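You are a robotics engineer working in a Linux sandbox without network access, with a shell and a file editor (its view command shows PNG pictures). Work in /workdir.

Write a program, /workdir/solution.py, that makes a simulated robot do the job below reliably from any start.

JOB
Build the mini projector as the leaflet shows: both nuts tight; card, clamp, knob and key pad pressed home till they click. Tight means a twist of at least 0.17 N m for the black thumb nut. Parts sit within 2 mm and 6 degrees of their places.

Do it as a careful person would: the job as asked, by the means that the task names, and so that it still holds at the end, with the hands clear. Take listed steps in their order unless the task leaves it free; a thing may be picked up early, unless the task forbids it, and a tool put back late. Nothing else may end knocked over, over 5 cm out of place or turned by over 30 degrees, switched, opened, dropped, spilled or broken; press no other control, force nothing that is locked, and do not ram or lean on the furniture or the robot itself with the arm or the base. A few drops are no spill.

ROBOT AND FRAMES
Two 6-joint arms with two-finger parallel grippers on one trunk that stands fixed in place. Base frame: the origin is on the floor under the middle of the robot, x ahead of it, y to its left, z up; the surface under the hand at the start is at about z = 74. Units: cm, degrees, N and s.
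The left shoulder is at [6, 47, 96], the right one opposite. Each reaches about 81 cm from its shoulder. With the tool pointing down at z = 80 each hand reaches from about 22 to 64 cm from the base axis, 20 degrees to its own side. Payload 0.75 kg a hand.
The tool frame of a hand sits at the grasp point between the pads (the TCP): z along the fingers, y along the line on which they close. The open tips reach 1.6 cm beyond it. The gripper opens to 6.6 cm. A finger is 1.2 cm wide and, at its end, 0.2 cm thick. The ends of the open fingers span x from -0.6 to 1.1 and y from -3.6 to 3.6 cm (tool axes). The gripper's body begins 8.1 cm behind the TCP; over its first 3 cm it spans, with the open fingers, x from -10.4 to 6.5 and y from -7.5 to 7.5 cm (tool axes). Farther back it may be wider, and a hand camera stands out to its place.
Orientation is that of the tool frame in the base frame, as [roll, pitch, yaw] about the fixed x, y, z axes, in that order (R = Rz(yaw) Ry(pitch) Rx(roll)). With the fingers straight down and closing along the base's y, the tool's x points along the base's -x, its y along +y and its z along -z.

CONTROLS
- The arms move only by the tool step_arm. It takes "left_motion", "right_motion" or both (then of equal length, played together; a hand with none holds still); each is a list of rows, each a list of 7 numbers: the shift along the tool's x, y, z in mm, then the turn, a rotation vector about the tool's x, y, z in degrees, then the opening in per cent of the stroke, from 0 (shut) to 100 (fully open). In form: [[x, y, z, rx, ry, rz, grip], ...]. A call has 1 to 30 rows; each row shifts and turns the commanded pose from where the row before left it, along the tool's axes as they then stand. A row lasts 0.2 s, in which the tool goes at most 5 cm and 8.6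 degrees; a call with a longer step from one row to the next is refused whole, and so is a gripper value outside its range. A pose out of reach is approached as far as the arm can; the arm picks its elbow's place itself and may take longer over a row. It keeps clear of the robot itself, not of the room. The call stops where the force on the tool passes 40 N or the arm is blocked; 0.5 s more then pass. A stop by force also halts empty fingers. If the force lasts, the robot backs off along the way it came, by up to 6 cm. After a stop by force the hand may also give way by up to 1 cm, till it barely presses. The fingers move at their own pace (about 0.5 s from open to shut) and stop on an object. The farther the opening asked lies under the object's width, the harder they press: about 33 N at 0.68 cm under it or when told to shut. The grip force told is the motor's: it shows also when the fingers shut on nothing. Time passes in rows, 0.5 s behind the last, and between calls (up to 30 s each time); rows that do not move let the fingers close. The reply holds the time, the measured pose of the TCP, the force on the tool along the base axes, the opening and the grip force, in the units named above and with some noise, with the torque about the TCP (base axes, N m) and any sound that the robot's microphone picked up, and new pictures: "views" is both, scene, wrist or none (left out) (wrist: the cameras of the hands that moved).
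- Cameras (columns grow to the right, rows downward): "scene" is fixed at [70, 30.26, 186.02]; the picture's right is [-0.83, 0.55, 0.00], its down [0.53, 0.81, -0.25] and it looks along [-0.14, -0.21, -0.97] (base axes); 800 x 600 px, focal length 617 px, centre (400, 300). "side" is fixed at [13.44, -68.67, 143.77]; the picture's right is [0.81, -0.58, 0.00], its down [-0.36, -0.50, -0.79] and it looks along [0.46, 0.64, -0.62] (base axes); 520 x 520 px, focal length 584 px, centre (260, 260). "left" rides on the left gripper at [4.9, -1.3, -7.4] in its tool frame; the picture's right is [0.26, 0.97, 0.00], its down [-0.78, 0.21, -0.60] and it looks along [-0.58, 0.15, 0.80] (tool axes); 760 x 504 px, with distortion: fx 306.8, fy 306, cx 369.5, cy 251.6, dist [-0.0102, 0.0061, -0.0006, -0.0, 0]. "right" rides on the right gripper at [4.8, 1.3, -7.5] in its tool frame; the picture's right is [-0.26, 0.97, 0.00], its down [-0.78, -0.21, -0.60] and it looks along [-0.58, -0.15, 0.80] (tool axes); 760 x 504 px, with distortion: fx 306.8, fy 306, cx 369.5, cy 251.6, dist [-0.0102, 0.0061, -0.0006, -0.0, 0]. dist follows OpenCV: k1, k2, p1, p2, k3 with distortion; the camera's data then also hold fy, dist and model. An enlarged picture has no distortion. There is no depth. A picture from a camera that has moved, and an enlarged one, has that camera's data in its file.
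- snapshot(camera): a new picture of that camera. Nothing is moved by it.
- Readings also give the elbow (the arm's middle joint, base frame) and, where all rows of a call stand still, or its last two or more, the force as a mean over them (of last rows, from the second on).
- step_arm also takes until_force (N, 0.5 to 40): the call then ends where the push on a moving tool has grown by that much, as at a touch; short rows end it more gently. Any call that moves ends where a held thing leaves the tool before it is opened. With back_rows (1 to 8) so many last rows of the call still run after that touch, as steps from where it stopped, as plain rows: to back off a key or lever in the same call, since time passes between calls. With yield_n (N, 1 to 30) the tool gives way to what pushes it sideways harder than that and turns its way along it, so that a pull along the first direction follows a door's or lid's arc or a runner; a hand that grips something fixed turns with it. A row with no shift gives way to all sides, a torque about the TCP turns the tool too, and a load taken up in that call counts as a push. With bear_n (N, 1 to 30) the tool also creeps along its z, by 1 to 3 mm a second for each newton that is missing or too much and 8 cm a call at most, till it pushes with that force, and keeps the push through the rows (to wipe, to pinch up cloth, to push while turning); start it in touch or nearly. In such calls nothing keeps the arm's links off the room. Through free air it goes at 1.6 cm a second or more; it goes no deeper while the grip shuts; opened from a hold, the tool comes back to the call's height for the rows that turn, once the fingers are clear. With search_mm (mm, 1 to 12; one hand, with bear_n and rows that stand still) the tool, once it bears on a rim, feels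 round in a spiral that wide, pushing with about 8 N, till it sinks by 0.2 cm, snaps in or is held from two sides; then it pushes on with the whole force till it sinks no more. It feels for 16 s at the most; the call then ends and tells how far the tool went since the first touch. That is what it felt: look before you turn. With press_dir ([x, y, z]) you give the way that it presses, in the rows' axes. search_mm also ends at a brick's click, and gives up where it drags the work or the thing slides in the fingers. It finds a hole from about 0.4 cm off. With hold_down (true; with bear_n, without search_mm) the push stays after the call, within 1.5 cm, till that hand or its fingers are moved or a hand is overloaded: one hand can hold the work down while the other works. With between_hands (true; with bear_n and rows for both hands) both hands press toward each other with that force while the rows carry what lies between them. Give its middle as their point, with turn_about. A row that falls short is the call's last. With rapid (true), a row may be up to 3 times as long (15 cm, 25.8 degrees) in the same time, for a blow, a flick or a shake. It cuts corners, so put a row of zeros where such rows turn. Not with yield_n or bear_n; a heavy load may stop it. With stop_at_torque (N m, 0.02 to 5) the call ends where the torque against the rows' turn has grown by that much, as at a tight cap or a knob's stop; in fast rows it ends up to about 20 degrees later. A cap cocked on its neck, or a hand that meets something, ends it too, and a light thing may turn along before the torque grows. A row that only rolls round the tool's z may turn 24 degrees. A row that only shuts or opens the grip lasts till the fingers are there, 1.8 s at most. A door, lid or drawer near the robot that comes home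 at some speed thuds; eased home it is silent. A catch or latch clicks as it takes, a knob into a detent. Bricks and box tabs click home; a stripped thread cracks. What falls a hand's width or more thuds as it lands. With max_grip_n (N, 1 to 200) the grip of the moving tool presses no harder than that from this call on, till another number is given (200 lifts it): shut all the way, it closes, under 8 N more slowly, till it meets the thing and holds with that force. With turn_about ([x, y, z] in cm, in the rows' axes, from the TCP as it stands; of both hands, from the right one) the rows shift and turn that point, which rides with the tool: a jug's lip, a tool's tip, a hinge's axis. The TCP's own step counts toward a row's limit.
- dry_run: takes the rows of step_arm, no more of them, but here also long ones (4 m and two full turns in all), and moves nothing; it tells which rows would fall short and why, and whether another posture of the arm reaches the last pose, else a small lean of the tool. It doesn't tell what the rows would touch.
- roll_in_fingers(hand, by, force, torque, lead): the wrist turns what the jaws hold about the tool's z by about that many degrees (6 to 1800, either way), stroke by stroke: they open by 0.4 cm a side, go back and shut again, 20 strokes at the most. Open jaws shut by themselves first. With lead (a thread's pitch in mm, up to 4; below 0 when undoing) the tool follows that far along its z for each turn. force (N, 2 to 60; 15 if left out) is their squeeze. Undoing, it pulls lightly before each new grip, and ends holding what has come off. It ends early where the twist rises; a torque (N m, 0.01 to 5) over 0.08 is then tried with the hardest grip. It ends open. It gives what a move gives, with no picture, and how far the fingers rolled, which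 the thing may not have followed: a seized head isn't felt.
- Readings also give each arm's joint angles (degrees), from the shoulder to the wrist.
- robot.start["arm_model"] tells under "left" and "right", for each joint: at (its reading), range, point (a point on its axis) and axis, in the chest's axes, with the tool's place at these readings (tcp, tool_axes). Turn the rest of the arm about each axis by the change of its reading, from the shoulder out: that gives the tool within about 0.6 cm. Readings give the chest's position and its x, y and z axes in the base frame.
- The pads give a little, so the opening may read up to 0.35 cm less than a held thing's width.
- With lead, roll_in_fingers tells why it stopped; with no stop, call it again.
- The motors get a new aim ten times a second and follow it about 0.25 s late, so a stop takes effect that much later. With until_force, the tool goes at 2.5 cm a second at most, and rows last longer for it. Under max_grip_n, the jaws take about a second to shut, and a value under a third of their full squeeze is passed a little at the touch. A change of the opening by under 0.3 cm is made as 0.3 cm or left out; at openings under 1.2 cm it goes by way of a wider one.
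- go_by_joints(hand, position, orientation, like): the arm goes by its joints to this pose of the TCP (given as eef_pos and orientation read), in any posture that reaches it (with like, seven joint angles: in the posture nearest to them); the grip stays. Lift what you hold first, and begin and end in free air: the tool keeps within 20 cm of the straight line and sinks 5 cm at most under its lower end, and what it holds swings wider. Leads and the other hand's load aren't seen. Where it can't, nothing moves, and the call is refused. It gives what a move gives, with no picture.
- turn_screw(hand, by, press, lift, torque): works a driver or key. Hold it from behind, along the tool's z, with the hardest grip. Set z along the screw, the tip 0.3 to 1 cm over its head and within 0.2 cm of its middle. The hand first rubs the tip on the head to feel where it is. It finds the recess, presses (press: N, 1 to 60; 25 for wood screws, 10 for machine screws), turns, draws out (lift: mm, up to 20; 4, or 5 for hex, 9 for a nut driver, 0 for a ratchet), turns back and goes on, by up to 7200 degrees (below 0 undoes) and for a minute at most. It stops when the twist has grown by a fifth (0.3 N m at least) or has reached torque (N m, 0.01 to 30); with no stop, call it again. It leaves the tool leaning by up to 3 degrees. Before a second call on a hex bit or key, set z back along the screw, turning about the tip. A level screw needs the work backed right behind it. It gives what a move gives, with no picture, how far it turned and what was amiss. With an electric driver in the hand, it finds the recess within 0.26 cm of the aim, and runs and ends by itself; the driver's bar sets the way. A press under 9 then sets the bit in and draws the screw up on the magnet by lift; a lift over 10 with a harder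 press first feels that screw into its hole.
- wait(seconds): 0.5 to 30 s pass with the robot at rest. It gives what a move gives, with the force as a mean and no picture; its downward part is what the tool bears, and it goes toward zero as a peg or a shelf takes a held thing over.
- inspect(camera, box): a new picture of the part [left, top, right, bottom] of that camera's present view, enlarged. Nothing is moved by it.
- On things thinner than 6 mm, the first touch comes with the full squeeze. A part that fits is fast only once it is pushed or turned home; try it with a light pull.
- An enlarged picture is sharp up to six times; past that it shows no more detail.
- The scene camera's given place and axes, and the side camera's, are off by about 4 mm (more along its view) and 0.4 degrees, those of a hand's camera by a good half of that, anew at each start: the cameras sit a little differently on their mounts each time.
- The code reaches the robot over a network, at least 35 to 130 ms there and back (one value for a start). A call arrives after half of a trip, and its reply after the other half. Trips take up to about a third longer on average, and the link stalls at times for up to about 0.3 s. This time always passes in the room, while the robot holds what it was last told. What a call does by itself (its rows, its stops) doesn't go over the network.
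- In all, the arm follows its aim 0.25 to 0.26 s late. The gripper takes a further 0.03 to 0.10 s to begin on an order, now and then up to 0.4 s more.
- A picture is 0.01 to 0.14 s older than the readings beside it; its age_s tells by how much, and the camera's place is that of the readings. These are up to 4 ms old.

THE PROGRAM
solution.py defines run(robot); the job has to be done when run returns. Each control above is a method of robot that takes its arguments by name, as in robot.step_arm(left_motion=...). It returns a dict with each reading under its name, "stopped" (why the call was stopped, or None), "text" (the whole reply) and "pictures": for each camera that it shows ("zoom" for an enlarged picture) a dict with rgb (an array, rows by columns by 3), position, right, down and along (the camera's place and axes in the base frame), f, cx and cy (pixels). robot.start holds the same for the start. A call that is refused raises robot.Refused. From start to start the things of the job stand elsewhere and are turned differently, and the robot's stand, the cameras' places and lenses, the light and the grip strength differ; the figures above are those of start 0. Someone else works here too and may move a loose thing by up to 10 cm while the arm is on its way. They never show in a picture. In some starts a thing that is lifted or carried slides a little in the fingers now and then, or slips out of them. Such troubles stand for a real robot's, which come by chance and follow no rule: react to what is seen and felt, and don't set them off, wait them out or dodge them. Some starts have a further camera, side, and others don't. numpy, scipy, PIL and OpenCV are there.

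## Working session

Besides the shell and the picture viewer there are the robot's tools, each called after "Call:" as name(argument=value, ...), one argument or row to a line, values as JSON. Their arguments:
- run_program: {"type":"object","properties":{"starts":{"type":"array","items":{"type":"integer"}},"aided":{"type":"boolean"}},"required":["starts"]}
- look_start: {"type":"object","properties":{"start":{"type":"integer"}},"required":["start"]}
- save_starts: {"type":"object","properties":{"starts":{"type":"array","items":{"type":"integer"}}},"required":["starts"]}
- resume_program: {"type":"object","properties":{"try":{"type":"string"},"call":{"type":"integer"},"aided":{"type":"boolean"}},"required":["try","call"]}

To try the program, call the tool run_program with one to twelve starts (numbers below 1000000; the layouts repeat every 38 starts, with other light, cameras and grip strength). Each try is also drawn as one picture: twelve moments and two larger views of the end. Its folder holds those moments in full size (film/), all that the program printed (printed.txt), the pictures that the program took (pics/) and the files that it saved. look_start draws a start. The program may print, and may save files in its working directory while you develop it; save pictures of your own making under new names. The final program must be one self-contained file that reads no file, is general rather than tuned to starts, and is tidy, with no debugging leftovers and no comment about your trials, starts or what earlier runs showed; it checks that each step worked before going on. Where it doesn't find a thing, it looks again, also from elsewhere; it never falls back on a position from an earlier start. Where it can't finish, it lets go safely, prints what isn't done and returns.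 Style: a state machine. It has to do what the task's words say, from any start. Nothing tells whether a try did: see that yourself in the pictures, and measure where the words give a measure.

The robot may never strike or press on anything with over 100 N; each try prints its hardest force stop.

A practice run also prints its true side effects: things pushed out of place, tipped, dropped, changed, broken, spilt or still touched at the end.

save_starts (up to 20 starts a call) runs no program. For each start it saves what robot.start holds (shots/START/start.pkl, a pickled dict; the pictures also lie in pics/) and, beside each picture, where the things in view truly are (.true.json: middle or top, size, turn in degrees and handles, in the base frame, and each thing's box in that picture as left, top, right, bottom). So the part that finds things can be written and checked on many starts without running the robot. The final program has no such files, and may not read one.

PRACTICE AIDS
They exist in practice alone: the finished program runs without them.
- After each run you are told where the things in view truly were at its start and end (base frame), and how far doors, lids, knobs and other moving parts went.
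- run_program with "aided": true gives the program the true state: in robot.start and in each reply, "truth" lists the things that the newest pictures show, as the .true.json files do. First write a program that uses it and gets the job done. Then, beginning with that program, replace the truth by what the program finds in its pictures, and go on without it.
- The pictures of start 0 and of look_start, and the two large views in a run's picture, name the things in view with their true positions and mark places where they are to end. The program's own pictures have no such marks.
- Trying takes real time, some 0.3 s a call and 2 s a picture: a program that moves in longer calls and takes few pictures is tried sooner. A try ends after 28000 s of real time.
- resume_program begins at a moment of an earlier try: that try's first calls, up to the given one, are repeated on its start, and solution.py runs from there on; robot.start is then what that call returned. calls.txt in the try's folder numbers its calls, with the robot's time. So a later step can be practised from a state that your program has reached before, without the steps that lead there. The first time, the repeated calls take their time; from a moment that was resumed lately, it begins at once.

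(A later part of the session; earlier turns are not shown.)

View /tmp/a.png

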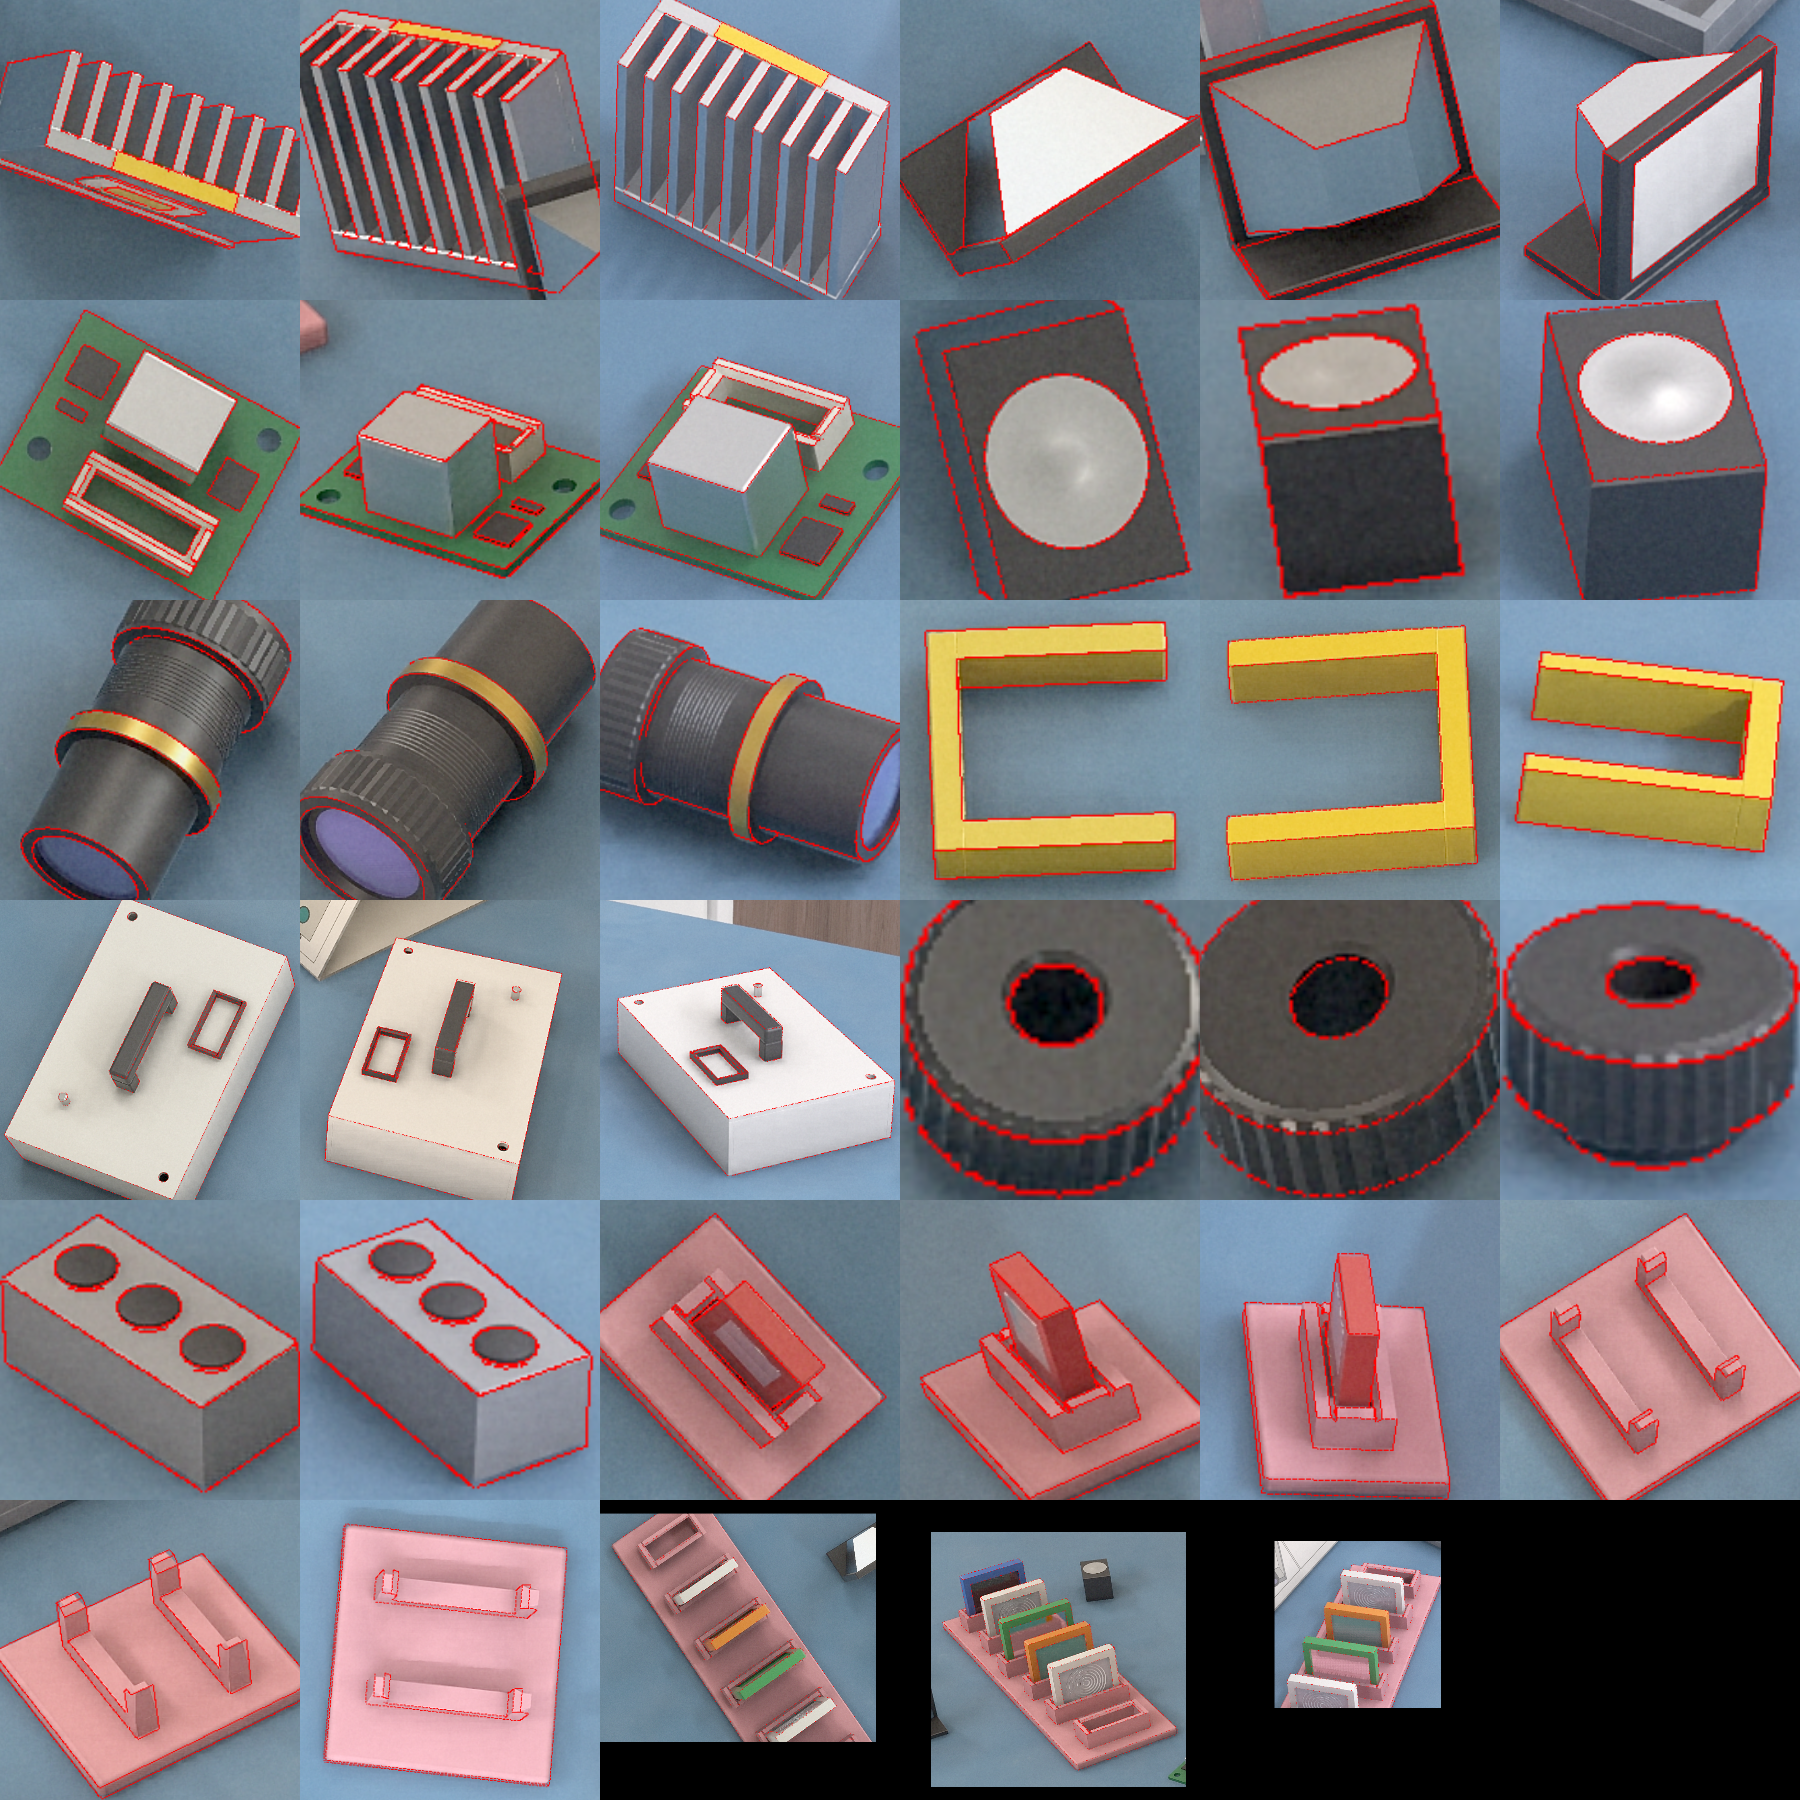

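```bash
cd /workdir; ls; wc -l src/* dev/*.py
```

```text
data
dev
pics
runs
shots
solution.py
src
start0
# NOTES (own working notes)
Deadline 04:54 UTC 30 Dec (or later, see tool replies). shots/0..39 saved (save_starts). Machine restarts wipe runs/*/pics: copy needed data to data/
  140 src/10_geom.py
   89 src/20_shape.py
   51 src/30_parts.py
  255 src/40_vision.py
   36 dev/ba.py
   11 dev/camfix.py
   35 dev/collect1.py
   39 dev/collect2.py
   27 dev/dbg.py
   30 dev/ds.py
    3 dev/lib.py
   56 dev/m_chassis.py
   73 dev/m_parts.py
   42 dev/simple.py
    7 dev/truth.py
  894 total
```

```bash
cd /workdir; cat src/10_geom.py src/20_shape.py src/30_parts.py
```

```text
import itertools
import math

import cv2
import numpy as np
from scipy.spatial import ConvexHull
from scipy.spatial.transform import Rotation

TABLE = 74.0
HANDS = ("left", "right")
UP = np.array([0.0, 0.0, 1.0])
DEG = math.pi / 180


# ---------------------------------------------------------------- rigid poses (4 x 4, cm)

def shift(x=0.0, y=0.0, z=0.0):
    T = np.eye(4)
    T[:3, 3] = x, y, z
    return T


def turn(axis, degrees):
    """Rotation about the x (0), y (1) or z (2) axis."""
    c, s = math.cos(degrees * DEG), math.sin(degrees * DEG)
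    i, j = (axis + 1) % 3, (axis + 2) % 3
    T = np.eye(4)
    T[i, i] = T[j, j] = c
    T[i, j], T[j, i] = -s, s
    return T


def inv(T):
    out = np.eye(4)
    out[:3, :3] = T[:3, :3].T
    out[:3, 3] = -T[:3, :3].T @ T[:3, 3]
    return out


def apply(T, points):
    return np.asarray(points) @ T[:3, :3].T + T[:3, 3]


def from_twist(v):
    """Pose from a shift (cm) and a rotation vector (radians)."""
    T = np.eye(4)
    T[:3, :3] = cv2.Rodrigues(np.asarray(v[3:6], float))[0]
    T[:3, 3] = v[:3]
    return T


def to_twist(T):
    return np.r_[T[:3, 3], Rotation.from_matrix(T[:3, :3]).as_rotvec()]


def blend(A, B, t):
    return A @ from_twist(t * to_twist(inv(A) @ B))


def gap(A, B):
    """Distance (cm) and angle (degrees) between two poses."""
    cos = (np.trace(A[:3, :3].T @ B[:3, :3]) - 1) / 2
    return float(np.linalg.norm(A[:3, 3] - B[:3, 3])), math.acos(min(1.0, max(-1.0, cos))) / DEG


def unit(v):
    v = np.asarray(v, float)
    return v / np.maximum(np.linalg.norm(v, axis=-1, keepdims=True), 1e-12)


def wrap(degrees):
    return (degrees + 180.0) % 360.0 - 180.0


def heading(T, axis=0):
    return math.atan2(T[1, axis], T[0, axis]) / DEG


def raised(T, height):
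    return shift(z=height) @ T


def tool_down(x, y, z, yaw=0.0, lean=0.0):
    """Tool pose with the fingers down; at yaw 0 the camera side faces the robot."""
    return shift(x, y, z) @ turn(2, yaw) @ turn(1, 180 - lean)


# ---------------------------------------------------------------- arm kinematics

MIRROR = {"left": -1.0, "right": 1.0}
SHOULDER = {"left": np.array([6.0, 47.0, 96.0]), "right": np.array([6.0, -47.0, 96.0])}
ELBOW_AHEAD, ELBOW_UP, FOREARM, HAND_LENGTH = 5.955, 30.0, 30.0, 19.97
UPPER_ARM = math.hypot(ELBOW_AHEAD, ELBOW_UP)
JOINT_LOW = np.array([-175.0, -104.0, 2.0, -175.0, -105.0, -175.0])
JOINT_HIGH = np.array([175.0, 70.0, 178.0, 175.0, 126.0, 175.0])


def link_frames(hand, q):
    """Frames at the six joints (degrees) and, last, the tool frame."""
    s = MIRROR[hand]
    waist = shift(*SHOULDER[hand]) @ turn(2, s * q[0])
    upper = waist @ turn(1, q[1])
    elbow = upper @ shift(ELBOW_AHEAD, 0, ELBOW_UP) @ turn(1, q[2] - 90)
    fore = elbow @ shift(FOREARM) @ turn(0, s * q[3])
    wrist = fore @ turn(1, q[4])
    palm = wrist @ turn(0, s * q[5])
    return [waist, upper, elbow, fore, wrist, palm, palm @ shift(HAND_LENGTH) @ turn(1, 90)]


def forward(hand, q):
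    return link_frames(hand, q)[-1]


def jacobian(hand, q):
    """Tool motion (cm and radians, base axes) for a radian of each joint."""
    frames = link_frames(hand, q)
    s = MIRROR[hand]
    axes = np.array([F[:3, k] * sign for F, k, sign in zip(frames, (2, 1, 1, 0, 1, 0), (s, 1, 1, s, 1, s))])
    levers = frames[-1][:3, 3] - np.array([F[:3, 3] for F in frames[:6]])
    return np.vstack([np.cross(axes, levers).T, axes.T])


def inverse(hand, T):
    """Joint angles with the elbow up and the wrist bent down, or None out of reach."""
    s = MIRROR[hand]
    w = T[:3, 3] - HAND_LENGTH * T[:3, 2] - SHOULDER[hand]
    level, span = math.hypot(w[0], w[1]), float(np.linalg.norm(w))
    if span >= UPPER_ARM + FOREARM or level < 4:
        return None
    bearing = math.atan2(w[1], w[0]) / DEG
    bend = math.acos((span ** 2 - UPPER_ARM ** 2 - FOREARM ** 2) / (2 * UPPER_ARM * FOREARM)) / DEG
    lift = math.acos((span ** 2 + UPPER_ARM ** 2 - FOREARM ** 2) / (2 * UPPER_ARM * span)) / DEG
    crank = math.atan2(ELBOW_AHEAD, ELBOW_UP) / DEG
    shoulder = 90 - math.atan2(w[2], level) / DEG - lift - crank
    elbow = bend + crank
    M = ((turn(2, bearing) @ turn(1, shoulder + elbow - 90)).T @ T @ turn(1, -90))[:3, :3]
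    pitch = math.acos(min(1.0, max(-1.0, M[0, 0]))) / DEG
    twist = math.atan2(M[1, 0], -M[2, 0]) / DEG
    roll = math.atan2(M[0, 1], M[0, 2]) / DEG
    return np.array([s * bearing, shoulder, elbow, s * twist, pitch, s * roll])


# ---------------------------------------------------------------- solid models

class Solid:
    """A convex body of one colour. A ghost hides what is behind it but offers no edges."""

    def __init__(self, points, colour, ghost=False):
        self.points = np.asarray(points, float)
        self.colour = np.asarray(colour, float)
        self.ghost = ghost

    def moved(self, T):
        return Solid(apply(T, self.points), self.colour, self.ghost)


def box(x, y, z, colour, ghost=False):
    """A box from its extents: each a (low, high) pair or a half width."""
    spans = [s if np.ndim(s) else (-s, s) for s in (x, y, z)]
    return Solid(list(itertools.product(*spans)), colour, ghost)


def lathe(profile, colour, x=0.0, y=0.0, sides=20, ghost=False):
    """An upright round body from (radius, height) pairs."""
    angles = (np.arange(sides) + 0.5) * 2 * math.pi / sides
    grow = 2 / (1 + math.cos(math.pi / sides))
    return Solid([(x + r * grow * math.cos(a), y + r * grow * math.sin(a), z) for r, z in profile for a in angles],
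                 colour, ghost)


def disc(radius, z, colour, x=0.0, y=0.0, sides=20, ghost=False):
    return lathe([(radius, z[0]), (radius, z[1])], colour, x, y, sides, ghost)


def wall(inner, thick, span, z, lead, colour):
    """A wall facing -x at x = inner, with its upper inner edge bevelled by lead = (width, depth)."""
    outline = [(inner, z[0]), (inner + thick, z[0]), (inner + thick, z[1]), (inner + lead[0], z[1]),
               (inner, z[1] - lead[1])]
    return Solid([(x, y, h) for x, h in outline for y in span], colour)


def pocket(T, half_x, half_y, thick, z, lead, colour):
    """Four bevelled walls round a rectangular seat."""
    ends = wall(half_y, thick, (-half_x - thick, half_x + thick), z, lead, colour)
    sides = wall(half_x, thick, (-half_y, half_y), z, lead, colour)
    return [(ends if angle % 180 else sides).moved(T @ turn(2, angle)) for angle in (0, 90, 180, 270)]


def hull_faces(points):
    """Face planes of a convex hull, and its edges as (vertex, vertex, face, face)."""
    hull = ConvexHull(points)
    _, first, face_of = np.unique(np.round(hull.equations * 2e3), axis=0, return_index=True, return_inverse=True)
    face_of = face_of.ravel()
    edges = []
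    for k, (corners, others) in enumerate(zip(hull.simplices, hull.neighbors)):
        for j, other in enumerate(others):
            if other > k and face_of[other] != face_of[k]:
                edges.append((corners[j - 1], corners[j - 2], face_of[k], face_of[other]))
    return hull.equations[first], np.array(edges)


class Shape:
    """Convex solids joined into one rigid model, with points sampled along its edges."""

    def __init__(self, solids, spacing=0.12):
        self.solids = solids
        planes, colours, edges, self.face_start, self.vertex_start = [], [], [], [0], [0]
        for solid in solids:
            faces, links = hull_faces(solid.points)
            if not solid.ghost:
                edges.append(links + np.repeat([self.vertex_start[-1], self.face_start[-1]], 2))
            planes.append(faces)
            colours.append(np.tile(solid.colour, (len(faces), 1)))
            self.face_start.append(self.face_start[-1] + len(faces))
            self.vertex_start.append(self.vertex_start[-1] + len(solid.points))
        self.planes, self.colours = np.vstack(planes), np.vstack(colours)
        self.vertices = np.vstack([s.points for s in solids])
        self.low, self.high = self.vertices.min(0), self.vertices.max(0)
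        self.centre = (self.low + self.high) / 2
        self.radius = float(np.linalg.norm(self.vertices - self.centre, axis=1).max())
        edges = np.vstack(edges) if edges else np.zeros((0, 4), int)
        lengths = np.linalg.norm(self.vertices[edges[:, 1]] - self.vertices[edges[:, 0]], axis=1)
        counts = np.round(lengths / spacing).astype(int)
        self.links = np.repeat(edges, counts, axis=0)
        self.along = np.concatenate([(np.arange(n) + 0.5) / n for n in counts] + [[]])[:, None]
        a, b = self.vertices[self.links[:, 0]], self.vertices[self.links[:, 1]]
        self.samples, self.tangents = a + self.along * (b - a), unit(b - a)
        self.normals = self.planes[self.links[:, 2:], :3]
        self.smooth = (self.normals[:, 0] * self.normals[:, 1]).sum(1) > 0.88


# ---------------------------------------------------------------- the kit, measured in cm

CLOTH = (70, 105, 135)
GREY, DARK, STEEL = (105, 105, 108), (42, 42, 44), (165, 165, 165)
FLOOR, LEAD = 0.4, (0.12, 0.12)
POSTS = ((8.3, 5.0), (-8.3, -5.0))


def plate_guides(T, slots, half):
    """Two grooved uprights that take plates at these places along x."""
    solids = []
    for side in (T, T @ turn(2, 180)):
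        solids.append(wall(half, 0.315, (slots[0] - 0.7, slots[-1] + 0.7), (FLOOR, 2.0), LEAD, GREY).moved(side @ turn(2, 90)))
        for x, s in itertools.product(slots, (1, -1)):
            rib = wall(0.385, 0.315, sorted((s * (half - 0.5), s * half)), (FLOOR, 2.0), LEAD, GREY)
            solids.append(rib.moved(side @ shift(x) @ turn(2, 90 - 90 * s)))
    return solids


def saddle(T, z, colour):
    """A bar with two horns that holds the lens barrel; z gives its foot, its top and the horns' top."""
    horn = Solid([(x, s * y, h) for x, y, h in ((1.535, 0.3, z[0]), (1.93, 0.3, z[0]), (1.93, 0.3, z[2]),
                                                (1.535, 0.3, z[2] - 0.2), (1.7, 0.3, z[2])) for s in (1, -1)], colour)
    return [box(1.535, 0.3, z[:2], colour).moved(T), horn.moved(T), horn.moved(T @ turn(2, 180))]


def posts():
    solids = []
    for x, y in POSTS:
        solids += [disc(0.43, (FLOOR, 5.6), GREY, x, y, 16), lathe([(0.3, 5.6), (0.3, 6.98), (0.2, 7.1)], STEEL, x, y, 14)]
    return solids


def chassis():
    solids = [box(9.1, 5.8, (0, FLOOR), (88, 88, 90))]
    for T in (np.eye(4), turn(2, 180)):
        solids += [box(9.5, (5.83, 6.2), (0, 1.2), GREY).moved(T), box((9.13, 9.5), 5.83, (0, 1.2), GREY).moved(T)]
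    for x, y, half_x, half_y, top in ((-7.7, 2.4, 1.035, 2.535, 1.38), (-4.74, 2.4, 1.335, 2.535, 1.08),
                                      (3.7, -2.1, 0.335, 0.635, 1.29), (7.9, -2.1, 0.335, 0.635, 1.29),
                                      (1.3, -3.5, 1.135, 1.535, 1.08), (-6.6, -3.3, 0.635, 2.035, 1.58)):
        solids += pocket(shift(x, y), half_x, half_y, 0.275, (FLOOR, top), LEAD, GREY)
    solids += plate_guides(shift(-0.3, 2.4), (-2.1, -0.7, 0.7, 2.1), 2.535)
    solids += plate_guides(shift(5.8, 2.4) @ turn(2, 45), (0,), 2.835)
    for y in (-3.475, -4.715):
        solids += saddle(shift(5.8, y), (FLOOR, 1.5, 2.95), GREY)
    for x, y in ((-4.8, -4.9), (-1.0, -2.6)):
        solids += [disc(0.45, (FLOOR, 0.88), GREY, x, y, 16), lathe([(0.2, 0.88), (0.2, 1.53), (0.11, 1.68)], GREY, x, y, 10)]
    solids += [disc(0.3, (FLOOR, 0.88), GREY, x, y, 14) for x, y in ((-4.8, -2.1), (-1.0, -4.9))]
    return solids + posts()
```

```bash
cd /workdir; cat src/40_vision.py
```

```text
# ---------------------------------------------------------------- pictures and model fitting

class View:
    """A distortion-free picture with the camera's pose (x right, y down, z ahead)."""

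    def __init__(self, picture, pose=None):
        self.rgb = np.ascontiguousarray(picture["rgb"][..., :3])
        self.f = float(picture["f"])
        self.centre = np.array([picture["cx"], picture["cy"]], float) - 0.5
        self.size = np.array(self.rgb.shape[1::-1])
        self.pose = camera_pose(picture) if pose is None else pose
        self.levels = {}

    def pixels(self, local):
        return local[..., :2] / np.maximum(local[..., 2:], 0.05) * self.f + self.centre

    def project(self, points):
        return self.pixels(apply(inv(self.pose), points))

    def inside(self, uv, margin=2):
        return ((uv >= margin) & (uv <= self.size - 1 - margin)).all(-1)

    def on_plane(self, uv, z):
        """Where the rays of these pixels meet a level plane."""
        uv = np.asarray(uv, float)
        rays = np.concatenate([(uv - self.centre) / self.f, np.ones(uv.shape[:-1] + (1,))], -1) @ self.pose[:3, :3].T
        return self.pose[:3, 3] + rays * ((z - self.pose[2, 3]) / np.minimum(rays[..., 2:], -1e-3))

    def tones(self, blur):
        """The picture's log colours, smoothed by so many pixels."""
        blur = round(blur * 2) / 2
        if blur not in self.levels:
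            self.levels[blur] = tone(cv2.GaussianBlur(self.rgb.astype(np.float32), (0, 0), blur))
        return self.levels[blur]

    def lookup(self, uv, blur):
        flat = uv.reshape(len(uv), -1, 2).astype(np.float32)
        found = cv2.remap(self.tones(blur), flat, None, cv2.INTER_LINEAR, borderMode=cv2.BORDER_REPLICATE)
        return found.reshape(uv.shape[:-1] + (3,))


def camera_pose(picture):
    u, _, v = np.linalg.svd(np.array([picture["right"], picture["down"], picture["along"]], float).T)
    T = shift(*picture["position"])
    T[:3, :3] = u @ v
    return T


TONE_AXES = np.array([[0.45, 0.45, 0.45], [0.9, 0.0, -0.9], [-0.55, 1.1, -0.55]], np.float32)


def tone(rgb):
    """Lightness and two colour opponents, on a log scale so that light and colour cast are offsets."""
    logs = np.log(np.asarray(rgb, np.float32) + 10)
    return cv2.transform(logs, TONE_AXES) if logs.ndim == 3 else logs @ TONE_AXES.T


def cast(view, items, uv):
    """What the pixels would show of the (shape, pose) items: item index or -1, face, depth, colour."""
    rays = np.c_[(uv - view.centre) / view.f, np.ones(len(uv))].astype(np.float32)
    depth, owner, face = np.full(len(uv), np.inf, np.float32), np.full(len(uv), -1), np.zeros(len(uv), int)
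    if not len(uv):
        return owner, face, depth, np.zeros((0, 3))
    u, v = np.ascontiguousarray(uv.T)
    to_camera = inv(view.pose)
    for k, (shape, pose) in enumerate(items):
        T = to_camera @ pose
        local = apply(T, shape.vertices)
        corners, starts = view.pixels(local), shape.vertex_start[:-1]
        lows, highs = np.minimum.reduceat(corners, starts), np.maximum.reduceat(corners, starts)
        seen = (np.maximum.reduceat(local[:, 2], starts) > 0.1) & (lows < uv.max(0)).all(1) & (highs > uv.min(0)).all(1)
        normals = (shape.planes[:, :3] @ T[:3, :3].T).astype(np.float32)
        outside = (shape.planes[:, 3] - normals @ T[:3, 3]).astype(np.float32)
        for s in np.flatnonzero(seen):
            index = np.flatnonzero((u >= lows[s, 0]) & (u <= highs[s, 0]) & (v >= lows[s, 1]) & (v <= highs[s, 1]))
            if not len(index):
                continue
            a, b = shape.face_start[s], shape.face_start[s + 1]
            slope = normals[a:b] @ rays[index].T
            reach = -outside[a:b, None] / np.where(slope == 0, 1e-9, slope)
            entry = np.where(slope < 0, reach, -np.inf)
            near = entry.max(0)
            hit = (near < np.where(slope < 0, np.inf, reach).min(0)) & (near > 0) & (near < depth[index] - 1e-3)
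            index = index[hit]
            depth[index], owner[index], face[index] = near[hit], k, a + entry[:, hit].argmax(0)
    colour = np.tile(np.array(CLOTH, float), (len(uv), 1))
    for k, (shape, pose) in enumerate(items):
        faces = face[owner == k]
        colour[owner == k] = shape.colours[faces] * (0.68 + 0.32 * shape.planes[faces, :3] @ pose[2, :3])[:, None]
    return owner, face, depth, colour


class Outline:
    """The edges of a posed shape that a view should show, with the colour step expected across each."""

    def __init__(self, view, shape, pose, others, limit, side=1.3, only=None):
        T = inv(view.pose) @ pose
        facing = ((inv(T)[:3, 3] - shape.samples)[:, None] * shape.normals).sum(2) > 0
        local = apply(T, shape.samples)
        uv = view.pixels(local)
        wanted = np.where(shape.smooth, facing[:, 0] != facing[:, 1], facing.any(1))
        if only is not None:
            wanted &= only(shape.samples)
        index = np.flatnonzero(wanted & (local[:, 2] > 1) & view.inside(uv, 3))
        index = index[thin(len(index), 3 * limit)]
        local, uv = local[index], uv[index]
        run = view.pixels(local + 0.01 * shape.tangents[index] @ T[:3, :3].T) - uv
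        normal = unit(run[:, ::-1] * [1, -1])
        owner, face, _, colour = cast(view, [(shape, pose)] + others, np.vstack([uv - side * normal, uv + side * normal]))
        own = (owner == 0) & (face[:, None] == np.tile(shape.links[index, 2:], (2, 1))).any(1)
        tones = tone(colour).reshape(2, -1, 3)
        step = tones[1] - tones[0]
        strength = np.linalg.norm(step, axis=1)
        lengthwise = np.linalg.norm(run, axis=1) * local[:, 2] / view.f > 0.002
        keep = np.flatnonzero(own.reshape(2, -1).any(0) & (strength > 0.1) & lengthwise)
        keep = keep[thin(len(keep), limit)]
        self.view, self.index, self.uv, self.normal = view, index[keep], uv[keep], normal[keep]
        self.step, self.strength = unit(step[keep]).astype(np.float32), strength[keep]
        self.weight = np.clip(self.strength / 0.4, 0.3, 1.5)
        self.scale = view.f / local[keep, 2]
        axes = view.pose[:3, :3].T
        slide = (axes[None, :2] - (local[keep, :2] / local[keep, 2:])[:, :, None] * axes[2]) * self.scale[:, None, None]
        lever = (shape.samples[self.index] - shape.centre) @ pose[:3, :3].T
        self.motion = np.concatenate([slide, np.cross(lever[:, None], slide)], 2)

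    def response(self, uv, blur):
        """How well the picture shows each edge at its places uv (edges x places x 2), from 0 to 1."""
        reach = self.normal[:, None] * (0.5 + blur)
        seen = self.view.lookup(uv + reach, blur) - self.view.lookup(uv - reach, blur)
        agree = np.maximum(np.einsum("nkc,nc->nk", seen, self.step), 0)
        agree *= agree ** 2 / (np.einsum("nkc,nkc->nk", seen, seen) + 1e-6)
        return agree ** 2 / (agree ** 2 + (0.03 + 0.2 * self.strength[:, None]) ** 2), agree


def thin(count, limit):
    return np.arange(count) if count <= limit else np.sort(np.random.default_rng(0).choice(count, limit, False))


def nudged(shape, pose, delta):
    """The pose shifted, and turned about the shape's centre, in the frame's own axes."""
    centre = apply(pose, shape.centre)
    return shift(*centre) @ from_twist(delta) @ shift(*-centre) @ pose


def offset(shape, start, pose):
    centre = apply(start, shape.centre)
    return to_twist(shift(*-centre) @ pose @ inv(start) @ shift(*centre))


def spread(move, rise, tilt, spin):
    """Covariance of a pose from its deviations: level and upright in cm, tilt and spin in degrees."""
    return np.diag(np.square([move, move, rise, tilt * DEG, tilt * DEG, spin * DEG]))


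def rough_poses(view, shape, pose, cov, others, count, only=None):
    """The few best alignments found by an annealed search through the prior."""
    edges = Outline(view, shape, pose, others, 160, only=only)
    if len(edges.uv) < 8:
        return []
    root = np.linalg.cholesky(cov)
    motion = (edges.motion @ root).astype(np.float32)
    cells = 20
    cell = max(1.0, 3.0 * np.sqrt((motion ** 2).sum(2)).max(1).mean() / cells)
    grid = np.stack(np.meshgrid(*[np.arange(-cells, cells + 1)] * 2), -1).reshape(-1, 2).astype(np.float32) * cell
    places = edges.uv[:, None].astype(np.float32) + grid
    width = 2 * cells + 1
    patch = (edges.response(places, max(1.0, 0.5 * cell))[0] * (edges.weight / edges.weight.sum())[:, None])
    patch = patch.reshape(-1, width).astype(np.float32)
    wide = cv2.blur(cv2.dilate(patch, np.ones((3, 3), np.uint8)), (3, 3))
    base = (np.arange(len(motion)) * width * width).astype(np.int32)
    steps_u, steps_v = motion[:, 0].T / cell, motion[:, 1].T / cell

    def rate(trials, table):
        u = np.clip(trials @ steps_u + (cells + 0.5), 0, width - 1).astype(np.int32)
        v = np.clip(trials @ steps_v + (cells + 0.5), 0, width - 1).astype(np.int32)
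        return table.ravel().take(base + v * width + u).sum(1) - 0.004 * (trials ** 2).sum(1)

    rng = np.random.default_rng(1)
    metric = np.einsum("nia,nib->ab", motion, motion) / len(motion) / cell ** 2
    trials = (rng.standard_normal((2500, 6)) * 1.25).astype(np.float32)
    trials[0] = 0
    for size, table, kept in ((None, wide, 40), (1.5, wide, 16), (0.9, patch, 8), (0.5, patch, count)):
        if size:
            jitter = np.linalg.cholesky(np.linalg.inv(metric / size ** 2 + 4 * np.eye(6)))
            copies = np.repeat(trials, 1000 // len(trials), 0)
            trials = np.vstack([trials, copies + rng.standard_normal(copies.shape) @ jitter.T]).astype(np.float32)
        scores = rate(trials, table)
        best = []
        while len(best) < kept and scores.max() > -1:
            best.append((scores.max(), trials[scores.argmax()]))
            apart = trials - best[-1][1]
            scores[((apart @ metric) * apart).sum(1) < 9] = -1
        trials = np.array([t for _, t in best])
    return [nudged(shape, pose, root @ t) for score, t in best if score > 0.72 * best[0][0]]


class Fit:
    """A fitted pose, its covariance, the share of expected edges that were found, and their number."""

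    def __init__(self, pose, cov=None, quality=0.0, count=0, surprise=0.0):
        self.pose, self.cov, self.quality, self.count, self.surprise = pose, cov, quality, count, surprise
        self.merit = quality * count / (count + 10) - 0.002 * surprise


def edge_matches(edges, reach):
    """Candidate places along each edge's normal and how strongly the picture supports them."""
    pitch = max(0.5, reach / 12)
    steps = np.arange(-reach, reach + 0.01, pitch)
    level, raw = edges.response(edges.uv[:, None] + steps[None, :, None] * edges.normal[:, None], max(1.0, pitch))
    before, middle, after = raw[:, :-2], raw[:, 1:-1], raw[:, 2:]
    peak = (middle >= before) & (middle > after)
    fine = 0.5 * (before - after) / np.minimum(before - 2 * middle + after, -1e-6)
    return steps[1:-1] + pitch * np.where(peak, fine, 0), level[:, 1:-1] * peak


def refine(views, shape, pose, start, cov, others, reaches, limit=400, only=None):
    """Robust least squares on the edges, with the prior (start, cov)."""
    prior = np.linalg.inv(cov)
    for reach in reaches:
        outlines = [o for o in (Outline(v, shape, pose, others, limit, only=only) for v in views) if len(o.uv)]
        if sum(len(o.uv) for o in outlines) < 8:
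            return Fit(pose)
        places, support = map(np.vstack, zip(*[edge_matches(o, reach) for o in outlines]))
        rows = np.vstack([np.einsum("ni,nia->na", o.normal, o.motion) for o in outlines])
        weight = np.concatenate([o.weight for o in outlines])
        slack = 0.7 + 0.008 * np.concatenate([o.scale for o in outlines])
        drift, delta = offset(shape, start, pose), np.zeros(6)
        for width in np.geomspace(max(reach / 2.5, 1.0), max(reach / 8, 0.5), 7):
            sigma = np.maximum(width, slack)
            error = places - (rows @ delta)[:, None]
            odds = support * np.exp(-0.5 * (error / sigma[:, None]) ** 2)
            total = odds.sum(1)
            w = weight * total / (total + 0.15) / sigma ** 2 * min(1.0, 100 / len(rows))
            info = (rows.T * w) @ rows + prior
            pull = (odds * error).sum(1) / (total + 1e-9)
            delta = delta + np.linalg.solve(info, rows.T @ (w * pull) - prior @ (drift + delta))
        pose = nudged(shape, pose, delta)
    drift = offset(shape, start, pose)
    quality = float((weight * odds.max(1)).sum() / weight.sum())
    return Fit(pose, np.linalg.inv(info), quality, len(rows), float(drift @ prior @ drift))


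def fit(views, shape, start, cov, others=(), riders=(), count=3, only=None):
    """Aligns a shape with the views. Others stay where they are; riders move with the shape."""
    def context(pose):
        return list(others) + [(s, pose @ T) for s, T in riders]

    rough = rough_poses(views[0], shape, start, cov, context(start), count, only)
    tried = [refine(views[:1], shape, T, start, cov, context(T), (9,), 200, only) for T in rough]
    if not tried:
        return Fit(start)
    best = max(tried, key=lambda f: f.merit)
    return refine(views, shape, best.pose, start, cov, context(best.pose), (6, 3.5), only=only)
```

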